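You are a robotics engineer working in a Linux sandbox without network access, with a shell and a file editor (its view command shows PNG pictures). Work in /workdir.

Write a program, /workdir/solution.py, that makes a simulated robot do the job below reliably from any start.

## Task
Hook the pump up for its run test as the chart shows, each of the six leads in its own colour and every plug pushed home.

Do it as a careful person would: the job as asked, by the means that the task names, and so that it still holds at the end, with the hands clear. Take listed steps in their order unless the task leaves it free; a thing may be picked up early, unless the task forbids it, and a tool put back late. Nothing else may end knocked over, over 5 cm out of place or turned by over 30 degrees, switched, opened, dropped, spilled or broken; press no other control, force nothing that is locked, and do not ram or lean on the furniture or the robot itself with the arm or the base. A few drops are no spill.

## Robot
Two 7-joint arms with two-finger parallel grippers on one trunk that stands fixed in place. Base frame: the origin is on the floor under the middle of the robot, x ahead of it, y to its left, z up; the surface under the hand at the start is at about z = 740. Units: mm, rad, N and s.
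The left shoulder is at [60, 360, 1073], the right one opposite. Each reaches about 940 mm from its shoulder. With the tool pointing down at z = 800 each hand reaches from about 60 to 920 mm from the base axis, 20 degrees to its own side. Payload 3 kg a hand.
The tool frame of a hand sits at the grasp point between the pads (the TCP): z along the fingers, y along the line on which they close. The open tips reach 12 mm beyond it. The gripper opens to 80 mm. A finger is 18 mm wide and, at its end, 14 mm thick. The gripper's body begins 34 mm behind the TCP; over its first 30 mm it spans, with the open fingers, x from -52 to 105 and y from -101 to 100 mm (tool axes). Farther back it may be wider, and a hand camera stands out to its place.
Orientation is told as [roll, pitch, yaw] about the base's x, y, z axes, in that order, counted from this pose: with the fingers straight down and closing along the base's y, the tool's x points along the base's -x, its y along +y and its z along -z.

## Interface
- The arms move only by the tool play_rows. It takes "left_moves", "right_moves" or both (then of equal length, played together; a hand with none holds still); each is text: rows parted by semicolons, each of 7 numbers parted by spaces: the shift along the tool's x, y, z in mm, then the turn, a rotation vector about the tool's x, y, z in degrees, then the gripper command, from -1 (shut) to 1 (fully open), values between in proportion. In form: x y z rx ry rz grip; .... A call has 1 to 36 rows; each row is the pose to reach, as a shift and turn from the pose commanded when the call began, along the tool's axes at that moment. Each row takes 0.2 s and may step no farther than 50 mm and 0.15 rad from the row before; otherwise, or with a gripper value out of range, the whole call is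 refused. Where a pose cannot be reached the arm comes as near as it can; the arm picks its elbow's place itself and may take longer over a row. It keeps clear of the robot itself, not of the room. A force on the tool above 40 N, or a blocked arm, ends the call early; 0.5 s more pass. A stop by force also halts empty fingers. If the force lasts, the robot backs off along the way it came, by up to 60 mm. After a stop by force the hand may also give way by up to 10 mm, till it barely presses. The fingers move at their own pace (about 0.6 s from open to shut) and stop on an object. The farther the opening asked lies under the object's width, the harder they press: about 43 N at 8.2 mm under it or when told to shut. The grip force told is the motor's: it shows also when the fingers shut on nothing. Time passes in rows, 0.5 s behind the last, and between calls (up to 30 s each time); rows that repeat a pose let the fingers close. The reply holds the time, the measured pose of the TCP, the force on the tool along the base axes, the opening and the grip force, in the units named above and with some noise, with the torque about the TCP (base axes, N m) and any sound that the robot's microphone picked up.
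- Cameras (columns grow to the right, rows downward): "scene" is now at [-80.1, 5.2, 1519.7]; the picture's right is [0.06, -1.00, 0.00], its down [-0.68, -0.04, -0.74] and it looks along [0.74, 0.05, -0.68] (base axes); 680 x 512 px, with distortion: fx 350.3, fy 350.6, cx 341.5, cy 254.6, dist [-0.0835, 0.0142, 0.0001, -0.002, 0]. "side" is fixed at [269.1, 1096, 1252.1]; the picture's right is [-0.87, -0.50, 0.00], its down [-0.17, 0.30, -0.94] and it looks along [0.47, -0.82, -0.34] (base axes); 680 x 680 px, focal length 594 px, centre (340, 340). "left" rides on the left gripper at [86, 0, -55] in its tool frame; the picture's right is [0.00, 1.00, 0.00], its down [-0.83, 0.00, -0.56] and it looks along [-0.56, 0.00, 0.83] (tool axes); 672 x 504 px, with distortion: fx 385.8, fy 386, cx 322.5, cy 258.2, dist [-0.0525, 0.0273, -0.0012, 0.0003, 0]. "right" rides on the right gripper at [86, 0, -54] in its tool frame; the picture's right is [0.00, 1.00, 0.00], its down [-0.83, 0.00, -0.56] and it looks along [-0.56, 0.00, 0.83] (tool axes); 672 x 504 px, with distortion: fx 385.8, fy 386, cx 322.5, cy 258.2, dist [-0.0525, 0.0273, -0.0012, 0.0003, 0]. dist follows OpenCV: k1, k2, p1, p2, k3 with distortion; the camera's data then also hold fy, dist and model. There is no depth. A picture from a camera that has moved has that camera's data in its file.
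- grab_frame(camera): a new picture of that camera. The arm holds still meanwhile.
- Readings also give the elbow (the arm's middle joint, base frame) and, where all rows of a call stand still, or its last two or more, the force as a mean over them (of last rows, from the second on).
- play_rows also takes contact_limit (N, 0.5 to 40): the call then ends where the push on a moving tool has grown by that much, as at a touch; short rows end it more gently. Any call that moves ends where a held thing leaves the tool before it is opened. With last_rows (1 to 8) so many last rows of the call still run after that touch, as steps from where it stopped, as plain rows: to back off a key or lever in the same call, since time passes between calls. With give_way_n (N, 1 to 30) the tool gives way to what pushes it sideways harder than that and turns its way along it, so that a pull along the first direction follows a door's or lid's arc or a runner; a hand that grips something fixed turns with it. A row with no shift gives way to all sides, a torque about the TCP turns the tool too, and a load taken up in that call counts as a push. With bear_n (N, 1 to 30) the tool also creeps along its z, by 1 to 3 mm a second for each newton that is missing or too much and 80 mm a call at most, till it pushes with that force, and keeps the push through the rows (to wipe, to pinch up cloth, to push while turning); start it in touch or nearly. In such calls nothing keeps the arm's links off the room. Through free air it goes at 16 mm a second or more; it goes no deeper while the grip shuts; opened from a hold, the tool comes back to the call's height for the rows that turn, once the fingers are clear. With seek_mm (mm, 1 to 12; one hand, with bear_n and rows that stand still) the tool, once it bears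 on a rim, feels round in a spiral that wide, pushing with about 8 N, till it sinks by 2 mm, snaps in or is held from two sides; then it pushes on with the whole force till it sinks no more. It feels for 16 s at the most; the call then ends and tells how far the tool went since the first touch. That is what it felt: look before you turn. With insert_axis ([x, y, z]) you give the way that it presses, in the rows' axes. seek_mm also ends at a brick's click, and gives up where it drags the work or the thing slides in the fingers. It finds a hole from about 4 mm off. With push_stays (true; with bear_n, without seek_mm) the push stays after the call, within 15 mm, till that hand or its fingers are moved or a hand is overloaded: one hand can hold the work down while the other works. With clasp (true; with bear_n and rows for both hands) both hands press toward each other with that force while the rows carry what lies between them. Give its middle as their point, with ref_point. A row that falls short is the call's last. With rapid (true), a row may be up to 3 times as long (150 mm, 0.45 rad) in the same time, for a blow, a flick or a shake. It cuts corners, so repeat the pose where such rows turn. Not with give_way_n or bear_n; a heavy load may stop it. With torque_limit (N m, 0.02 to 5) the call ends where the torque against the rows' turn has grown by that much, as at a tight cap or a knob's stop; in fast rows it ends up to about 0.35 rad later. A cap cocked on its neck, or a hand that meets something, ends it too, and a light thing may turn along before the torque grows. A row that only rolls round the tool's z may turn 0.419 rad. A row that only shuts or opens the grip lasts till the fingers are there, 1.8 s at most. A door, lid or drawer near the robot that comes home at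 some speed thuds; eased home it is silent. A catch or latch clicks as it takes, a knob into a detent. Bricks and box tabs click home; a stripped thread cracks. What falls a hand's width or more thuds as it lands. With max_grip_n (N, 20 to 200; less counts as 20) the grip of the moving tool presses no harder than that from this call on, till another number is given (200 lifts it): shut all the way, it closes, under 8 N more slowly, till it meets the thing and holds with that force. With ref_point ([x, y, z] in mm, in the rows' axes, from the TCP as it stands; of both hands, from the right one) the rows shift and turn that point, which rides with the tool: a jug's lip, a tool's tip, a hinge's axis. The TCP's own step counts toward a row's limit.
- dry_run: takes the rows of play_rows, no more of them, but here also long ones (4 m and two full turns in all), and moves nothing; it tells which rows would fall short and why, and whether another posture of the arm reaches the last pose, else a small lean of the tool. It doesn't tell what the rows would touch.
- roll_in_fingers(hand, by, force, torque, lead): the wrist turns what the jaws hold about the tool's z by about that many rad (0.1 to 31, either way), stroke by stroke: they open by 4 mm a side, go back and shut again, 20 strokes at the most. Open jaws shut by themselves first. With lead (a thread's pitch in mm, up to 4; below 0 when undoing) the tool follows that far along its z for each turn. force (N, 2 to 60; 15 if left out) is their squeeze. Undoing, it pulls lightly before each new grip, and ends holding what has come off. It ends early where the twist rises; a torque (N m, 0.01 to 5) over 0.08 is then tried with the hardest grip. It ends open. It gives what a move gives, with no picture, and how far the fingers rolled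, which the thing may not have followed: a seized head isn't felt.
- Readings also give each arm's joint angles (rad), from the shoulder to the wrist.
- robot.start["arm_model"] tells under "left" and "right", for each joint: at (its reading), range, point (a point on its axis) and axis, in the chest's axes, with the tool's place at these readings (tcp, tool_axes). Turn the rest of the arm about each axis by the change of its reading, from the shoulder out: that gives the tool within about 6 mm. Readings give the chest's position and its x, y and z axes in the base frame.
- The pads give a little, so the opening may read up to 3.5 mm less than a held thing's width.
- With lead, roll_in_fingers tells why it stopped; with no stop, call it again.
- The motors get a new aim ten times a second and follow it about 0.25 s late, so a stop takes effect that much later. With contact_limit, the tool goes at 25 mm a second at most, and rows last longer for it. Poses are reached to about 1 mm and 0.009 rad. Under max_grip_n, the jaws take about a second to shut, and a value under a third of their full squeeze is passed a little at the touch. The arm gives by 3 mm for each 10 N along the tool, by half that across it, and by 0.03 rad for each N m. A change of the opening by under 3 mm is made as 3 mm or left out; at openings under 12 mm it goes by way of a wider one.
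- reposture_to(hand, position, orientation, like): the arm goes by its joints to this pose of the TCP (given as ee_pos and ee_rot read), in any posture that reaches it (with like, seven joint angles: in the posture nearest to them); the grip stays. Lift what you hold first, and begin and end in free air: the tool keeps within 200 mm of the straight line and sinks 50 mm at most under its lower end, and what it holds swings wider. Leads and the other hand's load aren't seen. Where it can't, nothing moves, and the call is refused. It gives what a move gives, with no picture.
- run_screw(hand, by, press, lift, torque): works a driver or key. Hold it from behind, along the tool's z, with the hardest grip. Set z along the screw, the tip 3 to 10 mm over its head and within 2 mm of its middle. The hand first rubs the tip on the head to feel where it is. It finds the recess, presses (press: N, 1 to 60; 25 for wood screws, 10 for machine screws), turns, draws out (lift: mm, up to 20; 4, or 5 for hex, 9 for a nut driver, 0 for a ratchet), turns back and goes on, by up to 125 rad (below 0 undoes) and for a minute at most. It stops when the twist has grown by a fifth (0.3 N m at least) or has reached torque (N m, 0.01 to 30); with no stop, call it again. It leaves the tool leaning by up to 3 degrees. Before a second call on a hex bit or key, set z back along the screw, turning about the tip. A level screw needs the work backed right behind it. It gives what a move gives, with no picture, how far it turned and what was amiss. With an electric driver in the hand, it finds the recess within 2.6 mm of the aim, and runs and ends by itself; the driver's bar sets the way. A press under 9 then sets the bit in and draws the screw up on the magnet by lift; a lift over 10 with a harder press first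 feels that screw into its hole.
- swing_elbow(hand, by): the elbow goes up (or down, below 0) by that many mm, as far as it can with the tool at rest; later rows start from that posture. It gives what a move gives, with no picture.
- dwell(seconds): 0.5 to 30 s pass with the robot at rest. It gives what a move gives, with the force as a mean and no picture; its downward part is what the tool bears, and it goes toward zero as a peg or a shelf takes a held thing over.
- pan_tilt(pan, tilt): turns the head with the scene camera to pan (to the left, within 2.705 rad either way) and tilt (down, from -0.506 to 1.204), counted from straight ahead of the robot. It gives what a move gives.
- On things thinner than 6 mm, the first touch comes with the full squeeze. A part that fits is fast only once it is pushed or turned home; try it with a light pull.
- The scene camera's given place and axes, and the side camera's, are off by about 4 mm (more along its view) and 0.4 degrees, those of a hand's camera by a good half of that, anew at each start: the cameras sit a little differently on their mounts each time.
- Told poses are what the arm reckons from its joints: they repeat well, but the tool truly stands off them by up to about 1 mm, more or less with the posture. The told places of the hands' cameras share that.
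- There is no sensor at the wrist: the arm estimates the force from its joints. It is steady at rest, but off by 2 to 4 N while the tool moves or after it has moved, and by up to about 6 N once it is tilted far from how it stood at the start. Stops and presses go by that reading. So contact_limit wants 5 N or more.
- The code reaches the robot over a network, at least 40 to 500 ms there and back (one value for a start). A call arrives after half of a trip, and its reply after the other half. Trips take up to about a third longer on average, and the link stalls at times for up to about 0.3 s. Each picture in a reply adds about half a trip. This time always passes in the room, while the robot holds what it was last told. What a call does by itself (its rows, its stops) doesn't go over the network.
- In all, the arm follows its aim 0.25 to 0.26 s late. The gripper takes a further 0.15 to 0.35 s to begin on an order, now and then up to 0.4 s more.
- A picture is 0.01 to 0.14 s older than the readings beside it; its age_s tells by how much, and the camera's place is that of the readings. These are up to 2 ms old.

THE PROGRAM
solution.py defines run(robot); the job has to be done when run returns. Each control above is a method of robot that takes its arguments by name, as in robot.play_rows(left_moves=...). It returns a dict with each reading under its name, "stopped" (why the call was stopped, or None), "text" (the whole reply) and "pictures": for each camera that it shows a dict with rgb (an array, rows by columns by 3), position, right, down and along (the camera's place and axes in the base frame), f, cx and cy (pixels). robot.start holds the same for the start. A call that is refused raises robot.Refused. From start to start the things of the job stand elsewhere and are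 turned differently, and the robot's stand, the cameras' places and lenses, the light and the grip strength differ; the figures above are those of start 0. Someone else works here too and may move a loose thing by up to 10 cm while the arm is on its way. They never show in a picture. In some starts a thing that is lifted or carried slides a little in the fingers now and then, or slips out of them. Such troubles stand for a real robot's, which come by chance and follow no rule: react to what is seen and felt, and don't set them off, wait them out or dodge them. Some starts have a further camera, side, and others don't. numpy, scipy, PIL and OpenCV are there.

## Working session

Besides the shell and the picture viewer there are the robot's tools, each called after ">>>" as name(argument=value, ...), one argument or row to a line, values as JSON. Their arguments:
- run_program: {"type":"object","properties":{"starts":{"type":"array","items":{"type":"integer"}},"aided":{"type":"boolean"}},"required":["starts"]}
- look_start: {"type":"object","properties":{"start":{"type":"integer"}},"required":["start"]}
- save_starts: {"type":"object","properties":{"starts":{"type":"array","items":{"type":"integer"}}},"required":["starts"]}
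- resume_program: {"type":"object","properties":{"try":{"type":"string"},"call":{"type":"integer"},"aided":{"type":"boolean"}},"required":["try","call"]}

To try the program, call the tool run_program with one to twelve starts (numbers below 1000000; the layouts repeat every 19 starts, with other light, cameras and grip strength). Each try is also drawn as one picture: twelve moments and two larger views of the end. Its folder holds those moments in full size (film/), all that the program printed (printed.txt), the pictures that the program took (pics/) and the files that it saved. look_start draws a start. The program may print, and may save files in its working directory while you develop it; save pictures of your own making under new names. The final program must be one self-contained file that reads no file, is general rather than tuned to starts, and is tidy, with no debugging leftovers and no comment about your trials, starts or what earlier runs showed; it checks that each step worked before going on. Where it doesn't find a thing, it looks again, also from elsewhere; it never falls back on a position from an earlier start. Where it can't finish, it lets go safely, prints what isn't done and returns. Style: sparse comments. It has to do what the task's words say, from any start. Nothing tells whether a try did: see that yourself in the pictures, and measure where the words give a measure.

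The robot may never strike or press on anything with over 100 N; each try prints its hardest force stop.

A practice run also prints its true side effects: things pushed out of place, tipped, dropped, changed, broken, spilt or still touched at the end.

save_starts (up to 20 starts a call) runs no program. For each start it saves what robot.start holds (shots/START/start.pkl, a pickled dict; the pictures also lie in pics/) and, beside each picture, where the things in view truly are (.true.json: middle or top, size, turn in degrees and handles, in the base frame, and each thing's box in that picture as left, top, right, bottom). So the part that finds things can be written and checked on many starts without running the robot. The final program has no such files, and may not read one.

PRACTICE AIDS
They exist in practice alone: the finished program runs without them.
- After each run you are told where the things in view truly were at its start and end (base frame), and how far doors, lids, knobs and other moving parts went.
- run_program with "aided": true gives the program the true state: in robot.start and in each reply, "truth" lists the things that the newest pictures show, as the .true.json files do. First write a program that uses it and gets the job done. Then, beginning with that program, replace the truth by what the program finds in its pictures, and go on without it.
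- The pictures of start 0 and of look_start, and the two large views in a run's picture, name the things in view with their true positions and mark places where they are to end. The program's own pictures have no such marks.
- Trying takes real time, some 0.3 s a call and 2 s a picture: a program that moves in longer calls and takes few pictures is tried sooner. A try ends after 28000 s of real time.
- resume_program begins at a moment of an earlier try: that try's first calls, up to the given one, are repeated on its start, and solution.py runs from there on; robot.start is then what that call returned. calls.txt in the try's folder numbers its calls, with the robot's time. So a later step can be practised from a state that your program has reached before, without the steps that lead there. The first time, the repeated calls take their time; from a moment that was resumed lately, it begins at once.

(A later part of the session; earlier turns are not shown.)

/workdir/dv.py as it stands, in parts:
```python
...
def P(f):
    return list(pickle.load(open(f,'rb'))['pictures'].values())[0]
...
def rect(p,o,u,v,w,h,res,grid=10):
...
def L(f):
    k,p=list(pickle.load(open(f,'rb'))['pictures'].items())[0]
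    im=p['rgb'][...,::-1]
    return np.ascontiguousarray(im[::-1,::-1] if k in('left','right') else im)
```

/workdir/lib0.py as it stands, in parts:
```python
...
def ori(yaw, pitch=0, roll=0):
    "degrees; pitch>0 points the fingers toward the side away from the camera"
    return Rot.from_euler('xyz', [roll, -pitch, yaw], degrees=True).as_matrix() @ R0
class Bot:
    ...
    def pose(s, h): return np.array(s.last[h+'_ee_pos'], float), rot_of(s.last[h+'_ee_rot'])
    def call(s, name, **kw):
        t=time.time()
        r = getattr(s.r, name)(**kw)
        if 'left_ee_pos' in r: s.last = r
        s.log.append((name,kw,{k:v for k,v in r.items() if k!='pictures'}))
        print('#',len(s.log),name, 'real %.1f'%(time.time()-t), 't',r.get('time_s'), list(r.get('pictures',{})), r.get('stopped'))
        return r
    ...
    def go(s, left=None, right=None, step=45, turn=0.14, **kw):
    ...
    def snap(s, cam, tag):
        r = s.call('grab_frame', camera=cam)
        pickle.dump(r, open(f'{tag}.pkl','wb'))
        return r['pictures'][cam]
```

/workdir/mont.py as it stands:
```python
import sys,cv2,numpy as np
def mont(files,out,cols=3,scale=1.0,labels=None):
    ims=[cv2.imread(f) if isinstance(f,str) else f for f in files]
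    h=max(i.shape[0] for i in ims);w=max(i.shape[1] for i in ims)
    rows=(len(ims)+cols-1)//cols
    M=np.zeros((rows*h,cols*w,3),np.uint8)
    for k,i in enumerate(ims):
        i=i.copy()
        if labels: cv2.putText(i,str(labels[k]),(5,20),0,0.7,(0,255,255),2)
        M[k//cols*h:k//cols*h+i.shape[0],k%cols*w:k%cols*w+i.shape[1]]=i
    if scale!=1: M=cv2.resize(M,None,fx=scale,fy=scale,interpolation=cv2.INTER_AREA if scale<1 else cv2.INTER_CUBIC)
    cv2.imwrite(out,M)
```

View /workdir/v/h.png

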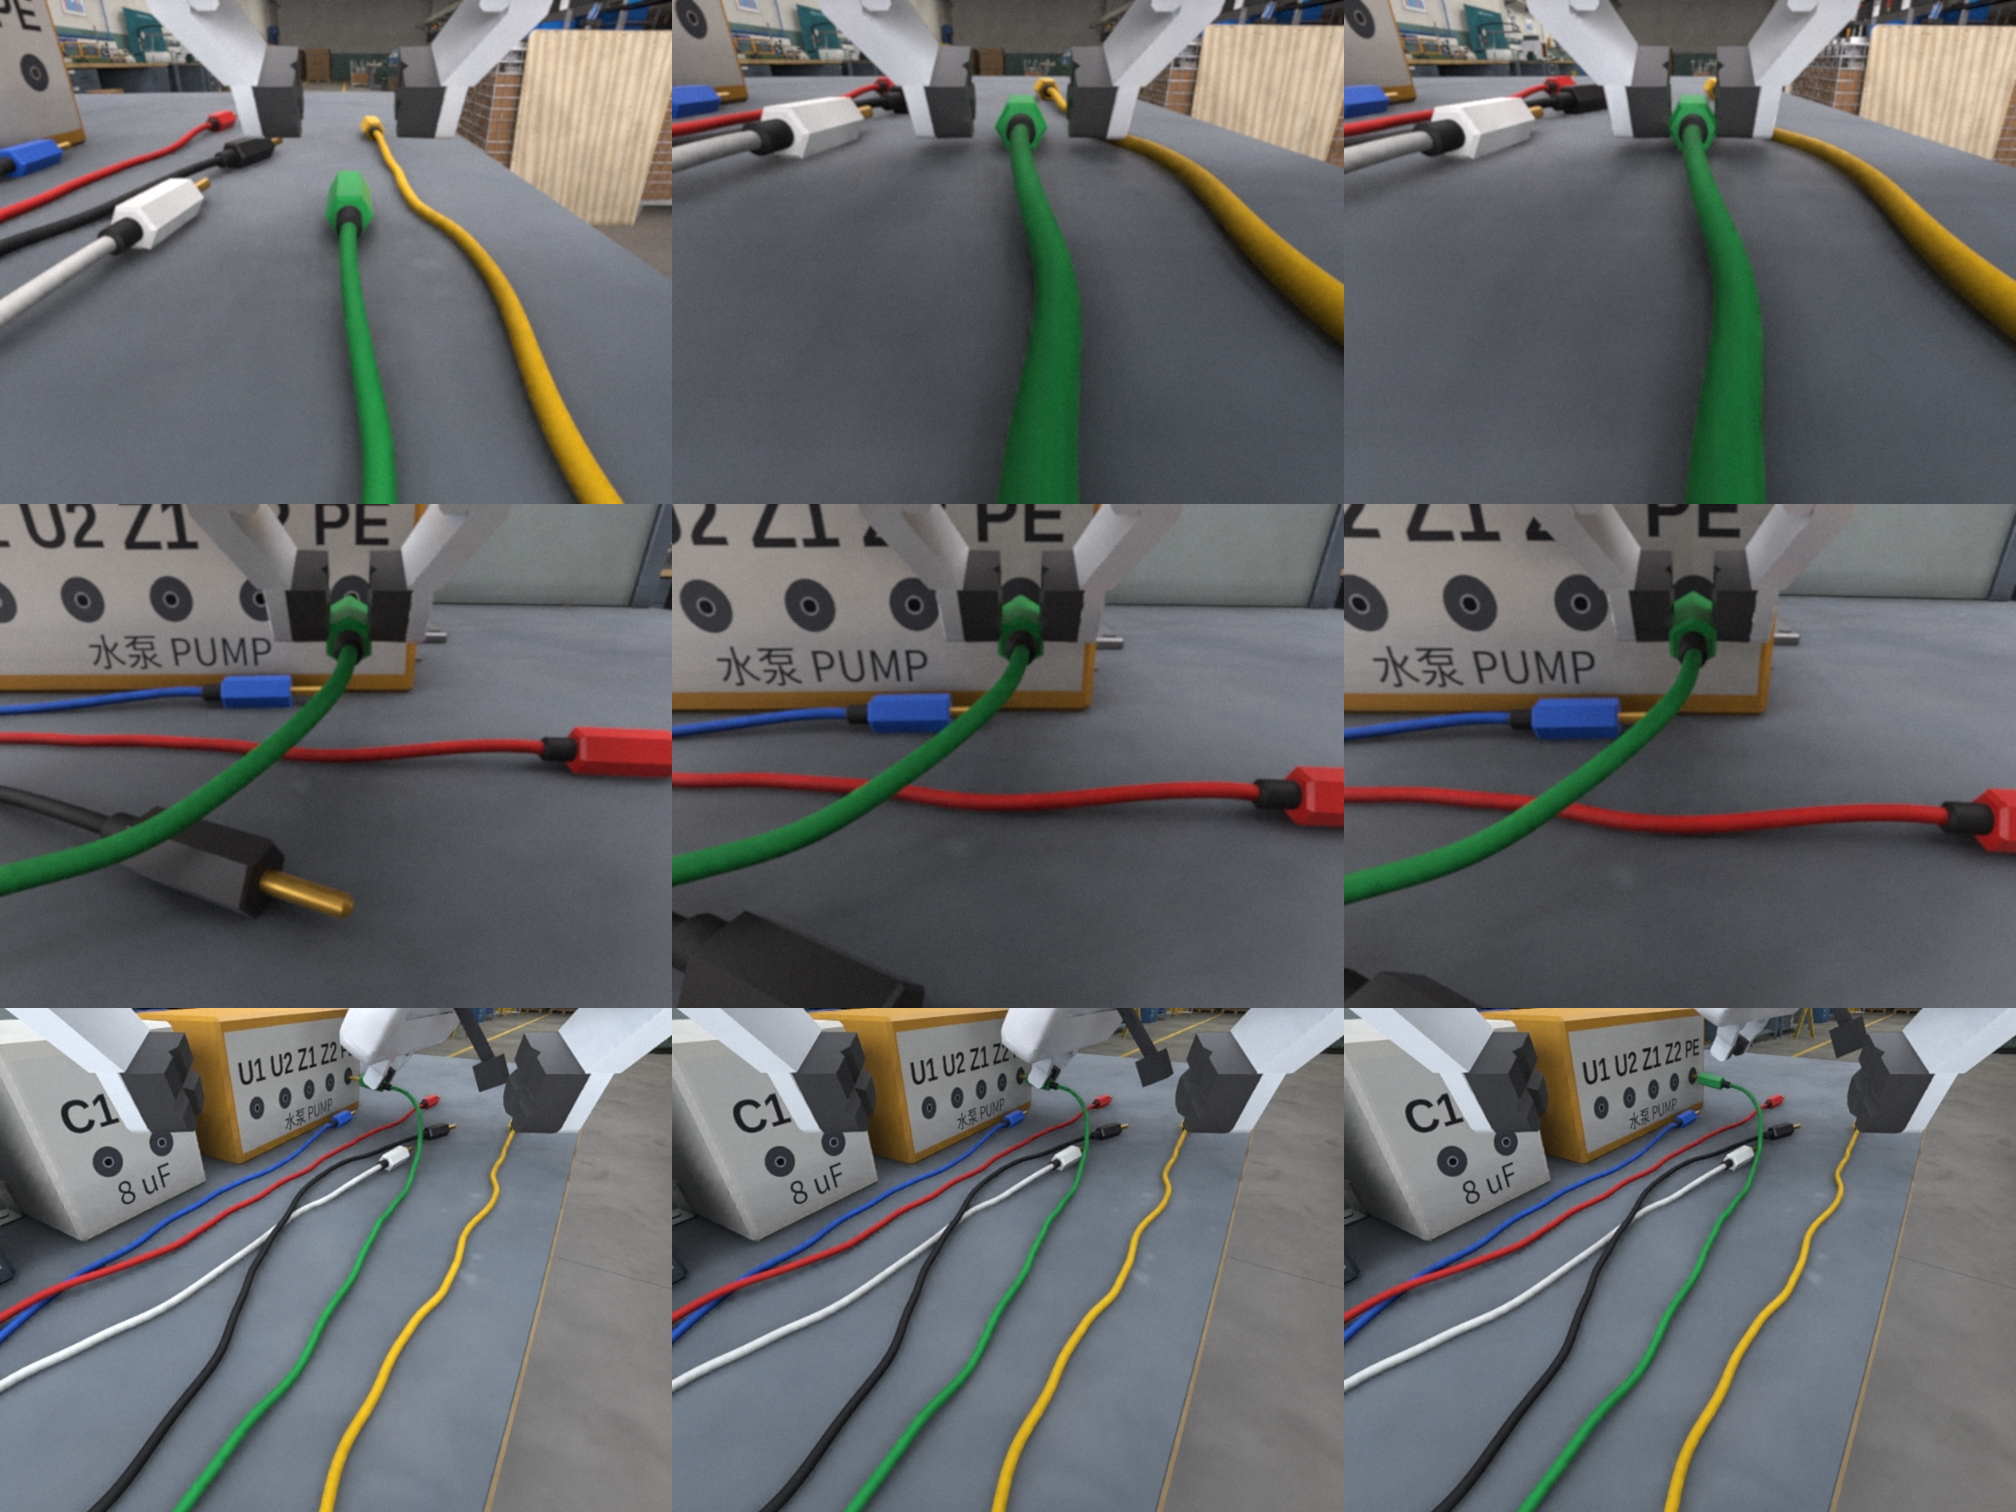

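```bash
cd /workdir
python3 -c "
from dv import *
ims=[rect(P(f'runs/003_start0/a{i}.pkl'),[720,-265,810],[1,0,0],[0,0,-1],80,50,.12,5) for i in [4,6,8,11]]
ims+=[cv2.resize(L(f'runs/003_start0/a{i}.pkl')[40:180,240:460],None,fx=3,fy=3,interpolation=cv2.INTER_CUBIC) for i in [2,7,9]]+[cv2.resize(L(f'runs/003_start0/a10.pkl')[120:260,240:460],None,fx=3,fy=3,interpolation=cv2.INTER_CUBIC)]
mont(ims,'v/h.png',cols=2)
"; grep -A12 -E '^# 4 ' runs/003_start0/printed.txt | cut -c1-200 | head -5
```

```text
# 4 play_rows real 3.1 t 7.4 [] stopped in row 6 (right hand): the force on the tool changed by as much as was asked; the commanded pose now lies on the row's line, as far along as the tool got
    right [618.8, -150.1, 756.6] [-0.003, -0.518, -1.567] F [-0.8, 0.8, 0.9] gap 25.7 0.1 q [1.213, 1.038, -0.813, 1.789, 0.342, 0.864, 1.901]
time_s: 7.4
left_ee_pos: [583.6, 331.5, 1053.0]
left_ee_rot: [0.002, 0.002, 0.0]
```

View /workdir/v/h.png

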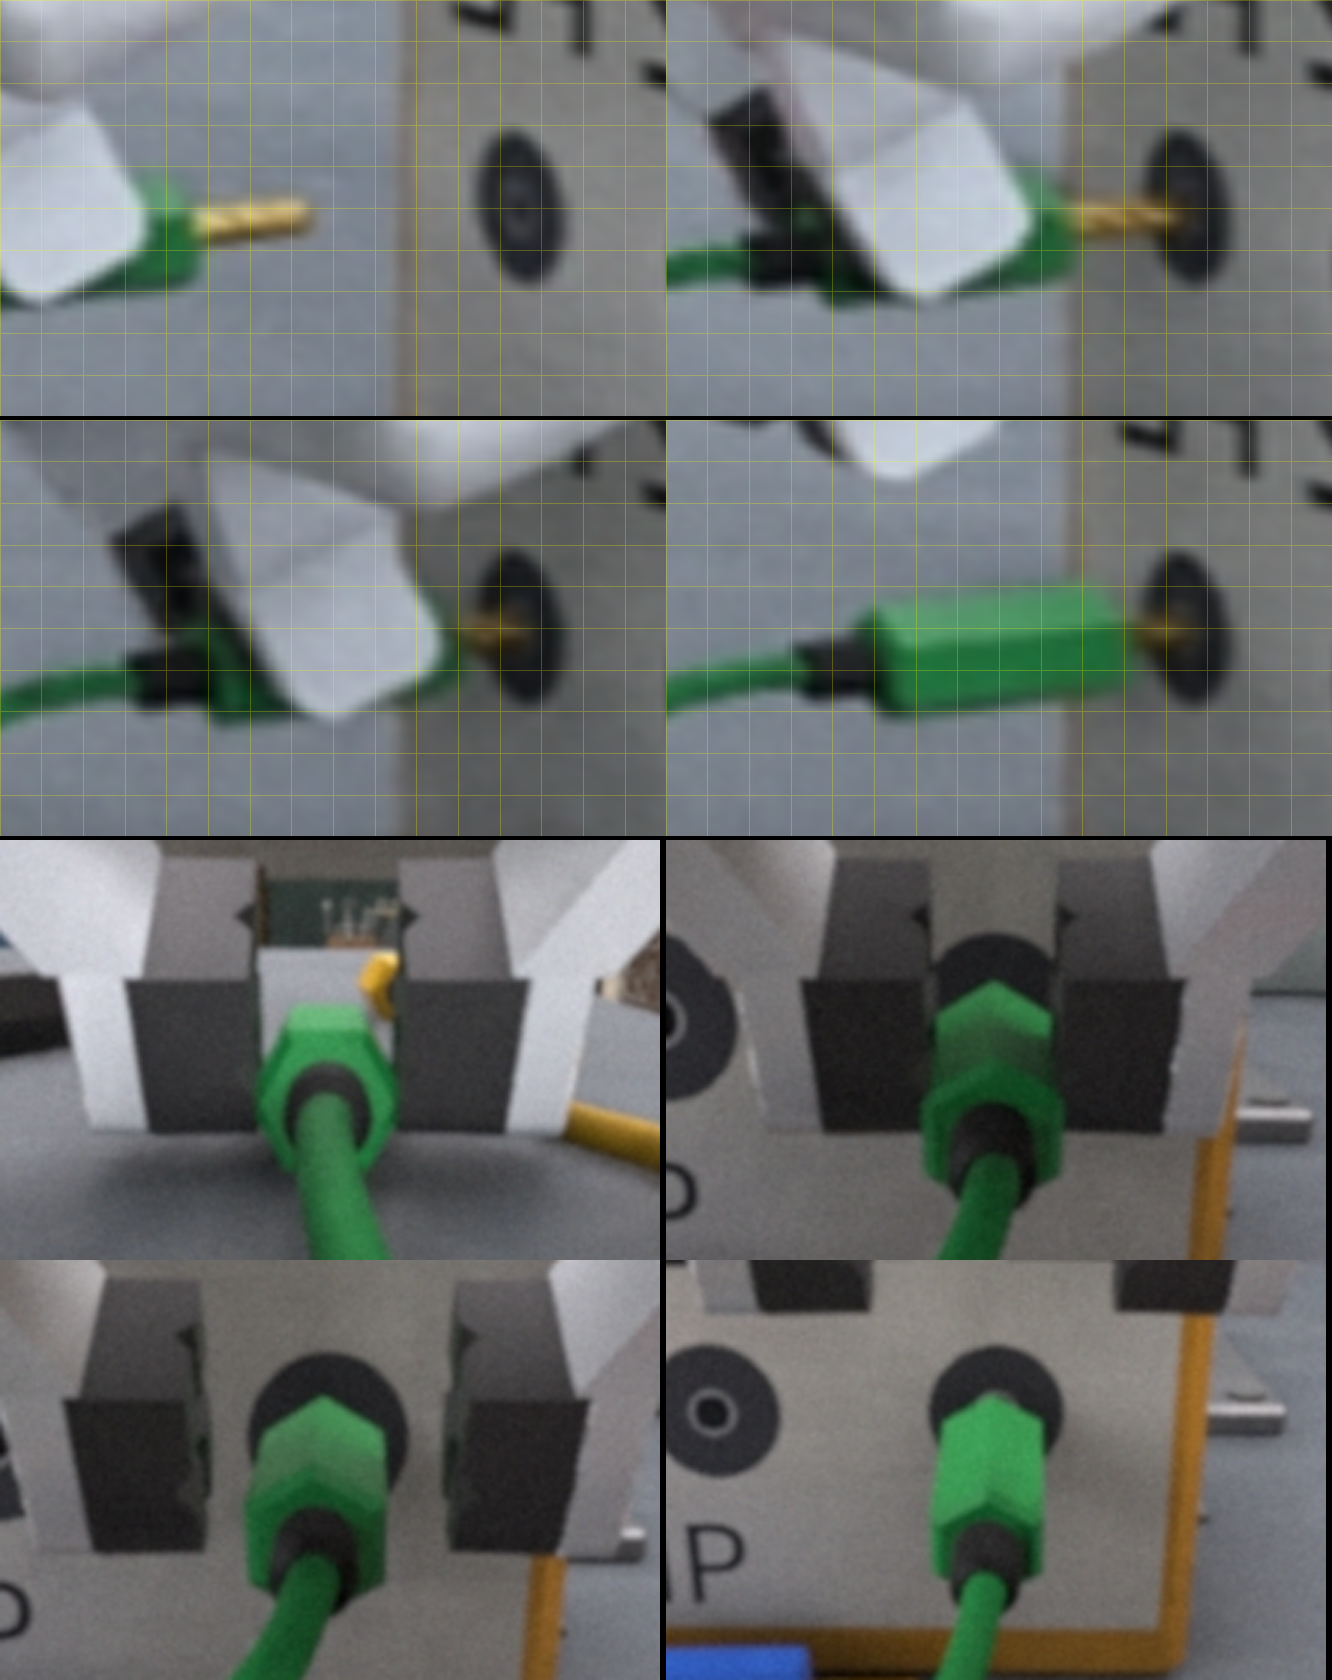

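```bash
cd /workdir; sed -n 1,24p runs/003_start0/calls.txt | cut -c1-120; sed -i "s/print('#',len(s.log),name, 'real %.1f'%(time.time()-t), 't',r.get('time_s'), list(r.get('pictures',{})), r.get('stopped'))/extra=[l for l in r['text'].split('\\\\n') if not l.startswith(('left','right','chest','head','time_s','taken','stops so','stopped'))]\n        if extra or r.get('stopped'): print('#',len(s.log),name,(r.get('stopped') or '')[:90],extra)/; s/print('   ',h, r\[h+'_ee_pos'\].*/print('   ',h[0], r[h+'_ee_pos'], r[h+'_ee_rot'], 'F',r[h+'_force'],'T',r[h+'_torque'], 'gap',r[h+'_finger_gap'])/" lib0.py; grep -n "extra\|'gap'" lib0.py
cat > e3.py <<'E'
def A(*a): return np.array(a,float)
def run(robot):
    b=Bot(robot); b.grip['right']=0
    p,R=b.pose('right'); print(p)
    R=ori(0,30)
    b.go(right=[(A(748,-265,790),R)])
    fw=R.T@A(1,0,0); tip=R.T@A(37,0,-9.6)
    kw=dict(bear_n=15,insert_axis=list(fw),ref_point=list(tip))
    def rows(angs):
        return '; '.join('0 0 0 0 %.2f 0 -1'%a for a in angs)
    for angs in ([0]*3,[1,2,2],[1,2,2],[1,2,2],[0]*4):
        r=b.call('play_rows',right_moves=rows(angs),**kw); print(angs,r['right_ee_pos'],r['right_ee_rot'],r['right_force'],r['right_torque'])
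    b.snap('right','a0'); b.snap('left','a1')
    kw['bear_n']=28
    for angs in ([0]*4,[0]*4):
        r=b.call('play_rows',right_moves=rows(angs),**kw); print(angs,r['right_ee_pos'],r['right_ee_rot'],r['right_force'],r['right_torque'])
    b.go(right=[(None,None,22)]); b.snap('right','a2')
    p,_=b.pose('right')
    b.go(right=[(p+A(-15,0,30),None)]); b.snap('right','a3'); b.snap('left','a4')
E
cat lib0.py e3.py > solution.py
```

```text
1 3.5 s play_rows
2 3.9 s grab_frame
3 5.3 s play_rows
4 7.4 s play_rows
5 8.9 s dwell
6 10.2 s play_rows
7 10.7 s grab_frame
8 12.4 s play_rows
9 12.8 s grab_frame
10 17.2 s play_rows
11 17.6 s grab_frame
12 18.3 s grab_frame
13 19.9 s play_rows
14 20.4 s grab_frame
15 21.0 s grab_frame
16 22.4 s play_rows
17 23.5 s play_rows
18 24.6 s play_rows
19 25.8 s play_rows
20 27.1 s play_rows
21 28.3 s play_rows
22 29.6 s play_rows
23 30.8 s play_rows
24 32.2 s play_rows
18:        extra=[l for l in r['text'].split('\n') if not l.startswith(('left','right','chest','head','time_s','taken','stops so','stopped'))]
19:        if extra or r.get('stopped'): print('#',len(s.log),name,(r.get('stopped') or '')[:90],extra)
43:        for h in R: print('   ',h[0], r[h+'_ee_pos'], r[h+'_ee_rot'], 'F',r[h+'_force'],'T',r[h+'_torque'], 'gap',r[h+'_finger_gap'])
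```

>>> resume_program(
  try="runs/003_start0",
  call=13,
)

```text
start 0: the program ran to its end; ended at 40 s after 15 calls; force stops 0; side effects: none; picture: runs/004_start0/film.png
truly, at the start (base frame, mm): red test lead middle [734.0, -70.0, 744.0]; red test plug middle [754.0, 209.0, 746.0], turned -1.0 degrees; red test plug middle [714.0, -348.0, 746.0], turned 175.0 degrees; blue test lead middle [750.0, 48.0, 743.0]; blue test plug middle [731.0, 326.0, 746.0], turned 2.0 degrees; blue test plug middle [771.0, -230.0, 746.0], turned -177.0 degrees; green test lead middle [619.0, 114.0, 743.0]; green test plug middle [620.0, 394.0, 746.0], turned 0.0 degrees; green test plug middle [619.0, -165.0, 746.0], turned 180.0 degrees; yellow test lead middle [588.0, -33.0, 743.0]; yellow test plug middle [572.0, 246.0, 746.0], turned 3.0 degrees; yellow test plug middle [604.0, -312.0, 746.0], turned -177.0 degrees; white test lead middle [712.0, 120.0, 743.0]; white test plug middle [749.0, 397.0, 746.0], turned -7.0 degrees; white test plug middle [674.0, -156.0, 746.0], turned 172.0 degrees; black test lead middle [677.0, 24.0, 744.0]
truly, at the end (base frame, mm): red test lead middle [734.0, -70.0, 744.0]; red test plug middle [754.0, 209.0, 746.0], turned -1.0 degrees; red test plug middle [714.0, -348.0, 746.0], turned 175.0 degrees; blue test lead middle [750.0, 48.0, 743.0]; blue test plug middle [731.0, 326.0, 746.0], turned 2.0 degrees; blue test plug middle [771.0, -230.0, 746.0], turned -177.0 degrees; green test lead middle [653.0, -50.0, 752.0]; green test plug middle [617.0, 224.0, 746.0], turned 1.0 degrees; green test plug middle [774.0, -266.0, 782.0], turned -90.0 degrees; yellow test lead middle [588.0, -33.0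, 743.0]; yellow test plug middle [572.0, 246.0, 746.0], turned 3.0 degrees; yellow test plug middle [604.0, -312.0, 746.0], turned -177.0 degrees; white test lead middle [712.0, 120.0, 743.0]; white test plug middle [749.0, 397.0, 746.0], turned -7.0 degrees; white test plug middle [674.0, -156.0, 746.0], turned 172.0 degrees; black test lead middle [677.0, 24.0, 744.0]
[ 743.7 -265.1  789.5]
    r [748.2, -265.0, 790.3] [0.002, -0.524, -0.004] F [-2.0, -0.2, 1.0] T [0.03, 0.01, 0.06] gap 10.7
[0, 0, 0] [750.2, -264.9, 790.4] [0.0, -0.52, -0.003] [-12.0, -1.3, 4.4] [0.0, 0.13, -0.01]
[1, 2, 2] [751.5, -265.0, 791.5] [-0.005, -0.478, 0.003] [-12.1, -1.3, 2.3] [0.04, 0.11, 0.03]
[1, 2, 2] [754.6, -265.0, 792.5] [0.0, -0.449, -0.002] [-9.7, -0.3, 3.1] [-0.1, 0.11, 0.08]
[1, 2, 2] [757.2, -264.4, 793.4] [-0.005, -0.408, -0.003] [-8.7, -0.3, 0.6] [-0.18, 0.08, 0.02]
[0, 0, 0, 0] [758.0, -264.7, 793.2] [-0.005, -0.405, -0.004] [-13.1, -0.8, 2.1] [-0.19, 0.2, -0.01]
# 9 play_rows  ['heard: snap']
[0, 0, 0, 0] [762.3, -264.7, 793.6] [-0.005, -0.401, -0.002] [-19.6, 1.3, 6.3] [-0.21, 0.31, -0.11]
[0, 0, 0, 0] [762.4, -264.7, 793.6] [-0.005, -0.398, -0.002] [-25.0, 0.6, 9.2] [-0.21, 0.38, -0.12]
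    r [762.3, -264.7, 793.6] [-0.005, -0.396, -0.002] F [-0.1, 1.6, 0.7] T [-0.17, 0.12, -0.07] gap 21.7
    r [754.9, -265.3, 822.9] [-0.003, -0.415, -0.001] F [1.0, 0.6, 0.5] T [0.05, 0.14, -0.01] gap 21.7
```

```bash
cd /workdir
cat > e4.py <<'E'
def A(*a): return np.array(a,float)
def run(robot):
    b=Bot(robot)
    def survey(t):
        b.go(left=[([600,230,1050],ori(0,-10))],right=[([600,-230,1050],ori(0,-10))]); b.snap('left',t+'l'); b.snap('right',t+'r')
    # hook behind the red left plug (754,209)
    R=ori(0,28)
    h=A(760,165,756.5)
    b.go(left=[(h+A(-30,0,120),R,0),(h+A(0,0,30),R),(h+A(0,0,5),R)])
    b.go(left=[(h+A(0,0,-3),R)],step=1,contact_limit=5); b.snap('left','a0')
    p,_=b.pose('left'); p[2]+=0.5
    b.go(left=[(p+A(-110,0,0),R)],step=10); b.snap('left','a1')
    b.go(left=[(p+A(-106,0,3),R),(p+A(-106,0,100),R)])
    survey('b')
    # press on the blue right plug (771,-226) and drag
    R=ori(20,32)
    tipl=A(9,54,12)
    for s in (1,-1):
        t=A(9,54*s,12)
        if (R@t)[0]>0: tipl=t
    R=Rot.from_rotvec(np.radians(3)*A(0,1,0)).as_matrix()@R
    h=A(768,-226,752)-R@A(9,np.sign(tipl[1])*50,12)
    print(h)
    b.go(right=[(h+A(-30,0,120),R,80),(h+A(0,0,30),R),(h+A(0,0,5),R)]); b.snap('right','a2')
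    b.go(right=[(h+A(0,0,-5),R)],step=1,contact_limit=5); b.snap('right','a3')
    p,_=b.pose('right'); p[2]-=1
    b.go(right=[(p+A(-30,0,0),R)],step=4); b.snap('right','a4')
    b.go(right=[(p+A(-30,0,100),R)])
    survey('c')
    # pinch the green cord and lay it down again
    R=ori(90,0); g=A(619,320,753)
    b.go(left=[(g+A(0,0,40),R,24),(g+A(0,0,4),R)]); b.snap('left','a5')
    b.go(left=[(g+A(0,0,-5),R)],step=1,contact_limit=5)
    p,_=b.pose('left'); p[2]+=0.5
    b.go(left=[(p,R),(p,R,0)])
    b.go(left=[(p+A(0,0,50),R)],right=[([600,50,850],ori(50,20))]); b.snap('right','a6')
    b.go(left=[(p+A(0,0,120),R)]); b.snap('right','a7'); b.snap('side','a8')
    b.go(left=[(p+A(-50,40,100),R),(p+A(-50,0,3),R),(None,None,20)],step=20)
    b.go(left=[(p+A(-50,0,100),R)])
    survey('d')
E
cat lib0.py e4.py > solution.py
```

```text
(no output)
```

>>> run_program(
  starts=[0],
)

```text
start 0: the program ran to its end; ended at 56 s after 33 calls; force stops 0; side effects: none; picture: runs/005_start0/film.png
truly, at the start (base frame, mm): red test lead middle [734.0, -70.0, 744.0]; red test plug middle [754.0, 209.0, 746.0], turned -1.0 degrees; red test plug middle [714.0, -348.0, 746.0], turned 175.0 degrees; blue test lead middle [750.0, 48.0, 743.0]; blue test plug middle [731.0, 326.0, 746.0], turned 2.0 degrees; blue test plug middle [771.0, -230.0, 746.0], turned -177.0 degrees; green test lead middle [619.0, 114.0, 743.0]; green test plug middle [620.0, 394.0, 746.0], turned 0.0 degrees; green test plug middle [619.0, -165.0, 746.0], turned 180.0 degrees; yellow test lead middle [588.0, -33.0, 743.0]; yellow test plug middle [572.0, 246.0, 746.0], turned 3.0 degrees; yellow test plug middle [604.0, -312.0, 746.0], turned -177.0 degrees; white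 test lead middle [712.0, 120.0, 743.0]; white test plug middle [749.0, 397.0, 746.0], turned -7.0 degrees; white test plug middle [674.0, -156.0, 746.0], turned 172.0 degrees; black test lead middle [677.0, 24.0, 744.0]
truly, at the end (base frame, mm): red test lead middle [688.0, -64.0, 744.0]; red test plug middle [644.0, 209.0, 747.0], turned -1.0 degrees; red test plug middle [680.0, -339.0, 746.0], turned 166.0 degrees; blue test lead middle [702.0, 56.0, 744.0]; blue test plug middle [715.0, 311.0, 746.0], turned -27.0 degrees; blue test plug middle [770.0, -210.0, 746.0], turned -172.0 degrees; green test lead middle [589.0, 139.0, 745.0]; green test plug middle [563.0, 398.0, 746.0], turned -14.0 degrees; green test plug middle [623.0, -126.0, 746.0], turned -164.0 degrees; yellow test lead middle [588.0, -33.0, 743.0]; yellow test plug middle [572.0, 246.0, 746.0], turned 3.0 degrees; yellow test plug middle [604.0, -312.0, 746.0], turned -177.0 degrees; white test lead middle [678.0, 120.0, 743.0]; white test plug middle [751.0, 374.0, 746.0], turned -22.0 degrees; white test plug middle [676.0, -151.0, 746.0], turned 175.0 degrees; black test lead middle [668.0, 28.0, 744.0]
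    l [760.0, 164.7, 761.1] [0.0, -0.492, 0.0] F [-1.2, 1.2, 1.7] T [0.02, 0.03, -0.01] gap 0.0
    l [760.1, 163.9, 754.5] [-0.002, -0.492, -0.002] F [1.8, -0.1, 2.1] T [0.1, 0.25, 0.03] gap 0.0
    l [650.6, 164.7, 755.7] [-0.003, -0.484, 0.0] F [2.7, 1.9, -0.4] T [-0.15, 0.29, -0.14] gap 0.0
    l [653.9, 162.9, 854.3] [0.005, -0.487, 0.002] F [1.7, 1.2, 0.8] T [-0.15, 0.25, -0.16] gap 0.0
    l [599.5, 230.3, 1050.3] [0.0, 0.171, -0.004] F [2.6, -0.2, 0.2] T [-0.02, 0.29, -0.2] gap 0.0
    r [599.0, -230.3, 1050.1] [0.002, 0.171, 0.003] F [0.3, 0.0, 0.1] T [0.03, 0.03, 0.07] gap 80.0
[ 752.89960082 -178.57983993  767.7577398 ]
    r [753.3, -178.6, 773.0] [0.021, -0.508, 0.333] F [0.2, 0.6, 2.0] T [-0.02, 0.03, 0.1] gap 80.0
# 12 play_rows stopped in row 11 (right hand): the force on the tool changed by as much as was asked; the []
    r [752.4, -179.7, 766.1] [0.014, -0.508, 0.344] F [0.1, -0.7, 2.0] T [0.13, 0.19, 0.06] gap 80.0
    r [722.7, -179.4, 764.7] [0.026, -0.511, 0.336] F [0.5, -0.3, 1.4] T [-0.03, 0.17, 0.23] gap 80.0
    r [723.0, -179.3, 866.1] [0.019, -0.503, 0.342] F [0.9, -0.8, 0.6] T [0.07, 0.14, 0.05] gap 80.0
    l [600.7, 230.2, 1049.5] [0.002, 0.174, -0.003] F [2.1, 0.6, -0.4] T [-0.03, 0.22, -0.15] gap 0.0
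    r [599.6, -230.4, 1048.3] [0.0, 0.169, -0.007] F [2.3, -0.1, -2.0] T [0.08, 0.31, 0.09] gap 80.0
    l [617.6, 319.9, 757.7] [0.002, 0.004, 1.574] F [2.0, 0.1, 1.3] T [0.03, 0.25, -0.11] gap 24.1
# 22 play_rows stopped in row 8 (left hand): the force on the tool changed by as much as was asked; the c []
    l [618.5, 320.1, 751.8] [0.002, 0.004, 1.574] F [2.7, 1.1, 1.7] T [-0.05, 0.32, -0.04] gap 24.1
    l [618.5, 319.9, 751.8] [0.002, -0.005, 1.566] F [1.8, 1.2, 0.6] T [-0.08, 0.22, -0.06] gap 2.2
    l [618.2, 319.3, 802.8] [-0.009, 0.003, 1.575] F [0.9, -0.6, -0.1] T [0.05, 0.14, -0.02] gap 2.2
    r [600.2, 50.1, 851.1] [0.0, -0.349, 0.873] F [0.9, -0.9, 1.4] T [0.16, 0.01, 0.12] gap 80.0
    l [619.2, 320.6, 872.1] [0.005, -0.002, 1.565] F [1.8, 0.2, -0.2] T [-0.02, 0.2, -0.13] gap 2.2
    l [567.7, 320.4, 755.6] [-0.002, -0.002, 1.574] F [1.6, 2.3, -0.3] T [-0.21, 0.25, -0.11] gap 20.2
    l [569.2, 320.1, 852.4] [0.004, -0.002, 1.574] F [2.3, 0.0, -0.5] T [0.04, 0.25, -0.17] gap 20.2
    l [599.7, 229.9, 1050.1] [-0.005, 0.171, -0.007] F [1.4, 0.0, -1.1] T [-0.06, 0.27, -0.19] gap 20.2
    r [599.7, -228.8, 1050.5] [0.001, 0.175, 0.002] F [1.1, -1.1, 0.4] T [0.12, 0.08, 0.08] gap 80.0
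```

```bash
cd /workdir; python3 -c "
from dv import *
d='runs/005_start0/'
mont([L(d+f'{i}.pkl') for i in ['bl','br','a1','a2','a4','a6','dl','dr','a7']],'v/h.png',cols=3,scale=.85)
"
```

```text
(no output)
```

View /workdir/v/h.png

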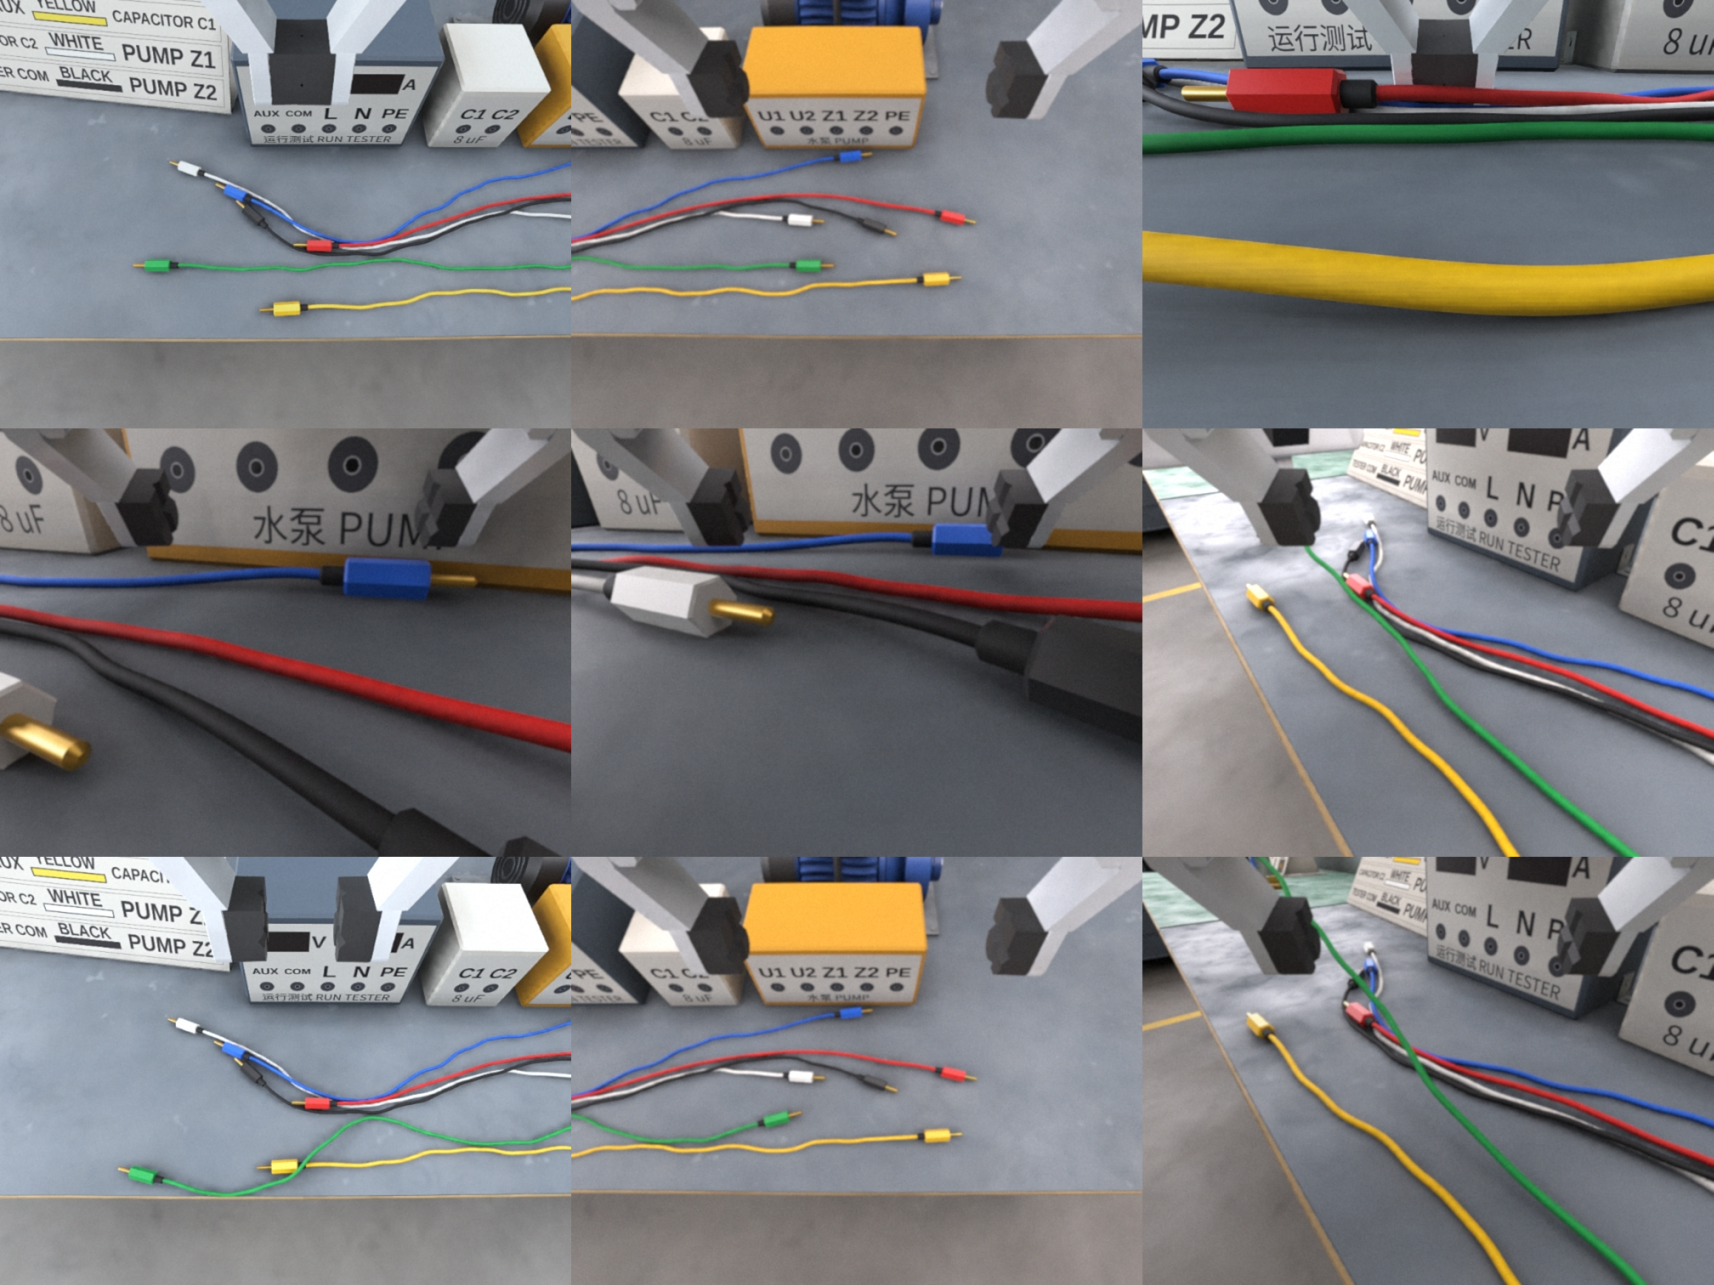

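```bash
cd /workdir
cat > e5.py <<'E'
def A(*a): return np.array(a,float)
def run(robot):
    b=Bot(robot)
    for k,(h,c,yaw,s,z,to) in enumerate([('right',A(770.7,-226,746),3,-5,15.3,A(645,-260,746)),('left',A(754,205,746),-1,-2,15.3,A(640,200,746)),('left',A(620,390,746),0,2,14.0,A(620,420,746)),('right',A(714.3,-344,746),-5,2,16.3,A(690,-380,746))]):
        R=ori(yaw,31); g=c-R@A(s,0,z); print('plug',k,g)
        b.go(**{h:[(g+A(-30,0,100),R,37),(g+A(0,0,25),R),(g+A(0,0,4),R)]})
        b.go(**{h:[(g,R)]},step=1,contact_limit=5); b.snap(h,f'a{k}')
        b.go(**{h:[(None,None,0)]},max_grip_n=25); b.snap(h,f'b{k}')
        t=g+to-c
        b.go(**{h:[(g+A(0,0,30),R),(t+A(0,0,40),R)]},step=20)
        r=b.call('dwell',seconds=3); print(r[h+'_finger_gap']); b.snap(h,f'c{k}')
        b.go(**{h:[(t+A(0,0,1),R),(None,None,36)]},step=20)
        b.go(**{h:[(t+A(0,0,150),R)]})
    r=b.call('dry_run',right_moves='0 400 0 0 0 0 1; 0 700 0 0 0 0 1; 0 0 0 0 0 170 1; 0 0 0 0 0 -170 1'); print({k:v for k,v in r.items()})
E
cat lib0.py e5.py > solution.py
```

```text
(no output)
```

>>> run_program(
  starts=[0],
)

```text
start 0: the program ran to its end; ended at 76 s after 41 calls; force stops 0; side effects: none; picture: runs/006_start0/film.png
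truly, at the start (base frame, mm): red test lead middle [734.0, -70.0, 744.0]; red test plug middle [754.0, 209.0, 746.0], turned -1.0 degrees; red test plug middle [714.0, -348.0, 746.0], turned 175.0 degrees; blue test lead middle [750.0, 48.0, 743.0]; blue test plug middle [731.0, 326.0, 746.0], turned 2.0 degrees; blue test plug middle [771.0, -230.0, 746.0], turned -177.0 degrees; green test lead middle [619.0, 114.0, 743.0]; green test plug middle [620.0, 394.0, 746.0], turned 0.0 degrees; green test plug middle [619.0, -165.0, 746.0], turned 180.0 degrees; yellow test lead middle [588.0, -33.0, 743.0]; yellow test plug middle [572.0, 246.0, 746.0], turned 3.0 degrees; yellow test plug middle [604.0, -312.0, 746.0], turned -177.0 degrees; white test lead middle [712.0, 120.0, 743.0]; white test plug middle [749.0, 397.0, 746.0], turned -7.0 degrees; white test plug middle [674.0, -156.0, 746.0], turned 172.0 degrees; black test lead middle [677.0, 24.0, 744.0]
truly, at the end (base frame, mm): red test lead middle [726.0, -58.0, 744.0]; red test plug middle [759.0, 219.0, 746.0], turned -14.0 degrees; red test plug middle [715.0, -337.0, 746.0], turned 177.0 degrees; blue test lead middle [700.0, 8.0, 745.0]; blue test plug middle [730.0, 283.0, 746.0], turned 1.0 degrees; blue test plug middle [646.0, -264.0, 746.0], turned 175.0 degrees; green test lead middle [619.0, 145.0, 743.0]; green test plug middle [621.0, 424.0, 746.0], turned -1.0 degrees; green test plug middle [619.0, -134.0, 746.0], turned 179.0 degrees; yellow test lead middle [588.0, -33.0, 743.0]; yellow test plug middle [572.0, 246.0, 746.0], turned 3.0 degrees; yellow test plug middle [604.0, -312.0, 746.0], turned -177.0 degrees; white test lead middle [712.0, 120.0, 743.0]; white test plug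 middle [749.0, 397.0, 746.0], turned -7.0 degrees; white test plug middle [674.0, -156.0, 746.0], turned 172.0 degrees; black test lead middle [677.0, 24.0, 744.0]

    l [744.3, 204.3, 762.2] [0.004, -0.543, -0.019] F [1.6, 1.0, 2.4] T [-0.08, 0.37, -0.16] gap 37.4
# 12 play_rows stopped in row 5 (left hand): the force on the tool changed by as much as was asked; the c []
    l [744.0, 204.7, 761.2] [-0.005, -0.54, -0.019] F [1.1, 1.2, 1.4] T [-0.09, 0.29, -0.2] gap 37.4
    l [744.2, 205.1, 761.5] [0.0, -0.539, -0.023] F [1.1, 1.8, 2.1] T [0.02, 0.21, -0.13] gap 0.0
    l [630.7, 200.5, 797.5] [-0.002, -0.543, -0.014] F [2.7, 0.1, 0.3] T [0.08, 0.2, 0.11] gap 0.0
0.0
    l [630.6, 199.8, 759.0] [-0.001, -0.539, -0.014] F [2.5, 1.7, 0.9] T [-0.05, 0.3, -0.04] gap 36.0
    l [630.2, 199.6, 908.1] [-0.002, -0.541, -0.017] F [1.7, 2.2, -1.6] T [-0.12, 0.2, -0.12] gap 36.0
plug 2 [614.50380155 390.         759.03041836]
    l [613.9, 391.1, 763.7] [0.002, -0.544, -0.003] F [2.0, 1.1, 1.3] T [-0.05, 0.36, -0.12] gap 36.0
    l [614.6, 390.2, 760.4] [0.0, -0.539, 0.0] F [-1.0, 2.8, 7.2] T [-0.2, 0.28, -0.13] gap 36.1
    l [615.0, 390.0, 760.3] [-0.004, -0.541, 0.0] F [0.7, 1.8, 5.2] T [-0.21, 0.14, -0.15] gap 26.9
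    l [615.0, 419.5, 797.7] [0.007, -0.539, -0.003] F [3.3, 0.8, -1.7] T [-0.14, 0.22, -0.09] gap 26.9
26.9
    l [614.3, 419.7, 760.2] [-0.005, -0.546, 0.001] F [1.9, 1.7, 2.0] T [-0.26, 0.4, -0.23] gap 36.0
    l [614.9, 419.2, 908.9] [0.007, -0.536, 0.002] F [1.2, 0.8, -0.4] T [-0.02, 0.19, -0.11] gap 35.9
plug 3 [ 707.64463639 -343.41773113  761.00190315]
    r [707.4, -343.7, 764.9] [-0.001, -0.543, -0.083] F [-1.2, 1.0, 0.6] T [0.06, -0.11, 0.04] gap 36.0
# 32 play_rows stopped in row 4 (right hand): the force on the tool changed by as much as was asked; the  []
    r [707.3, -343.2, 764.3] [0.002, -0.544, -0.086] F [-0.6, -0.4, 0.5] T [0.15, -0.08, 0.07] gap 36.0
    r [707.3, -343.4, 764.4] [0.0, -0.538, -0.092] F [-1.5, 0.8, 0.9] T [0.0, -0.14, 0.05] gap 0.0
    r [683.2, -379.1, 801.1] [0.002, -0.543, -0.082] F [1.2, 0.7, 1.2] T [-0.01, 0.22, 0.03] gap 0.0
0.0
    r [682.9, -379.2, 762.0] [0.0, -0.539, -0.093] F [-1.2, 0.1, 1.7] T [-0.01, 0.07, 0.11] gap 36.0
    r [682.6, -380.3, 910.9] [0.0, -0.545, -0.082] F [-0.5, 0.2, 1.3] T [-0.01, -0.03, 0.08] gap 36.0
{'stopped': None, 'text': 'right hand would fall short: row 2, 3 (row 2: the arm is stretched; short by 117.0 mm and 0.0 rad; another posture of the arm reaches the last pose)', 'right hand would fall short': 'row 2, 3 (row 2: the arm is stretched; short by 117.0 mm and 0.0 rad; another posture of the arm reaches the last pose)', 'pictures': {}}
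```

```bash
cd /workdir; head -9 runs/006_start0/printed.txt | cut -c1-150; python3 -c "
from dv import *
d='runs/006_start0/'
mont([L(d+f'{i}{k}.pkl')[20:220,170:530] for k in range(4) for i in 'abc'],'v/h.png',cols=3,scale=1.5)
"
```

```text
plug 0 [ 758.55075392 -226.63671501  756.53946933]
    r [759.1, -226.7, 761.2] [0.005, -0.545, 0.045] F [0.1, 1.1, 0.7] T [-0.08, 0.12, 0.1] gap 36.9
    r [758.1, -227.2, 756.8] [-0.005, -0.536, 0.061] F [-0.9, 0.5, 3.2] T [0.18, 0.0, 0.16] gap 36.9
    r [758.1, -227.4, 756.7] [-0.003, -0.537, 0.059] F [-1.1, -1.3, 4.1] T [-0.09, 0.05, 0.06] gap 27.0
    r [633.0, -260.5, 795.8] [-0.002, -0.539, 0.051] F [-1.4, 0.4, 1.3] T [0.0, 0.07, -0.01] gap 27.0
27.0
    r [632.3, -260.1, 758.0] [-0.003, -0.546, 0.051] F [-1.1, 0.0, 0.8] T [0.04, -0.08, 0.22] gap 36.0
    r [633.4, -261.5, 906.5] [0.007, -0.541, 0.049] F [0.7, -0.2, 0.4] T [0.15, 0.1, 0.06] gap 36.0
plug 1 [744.40704413 205.16744567 758.08458355]
```

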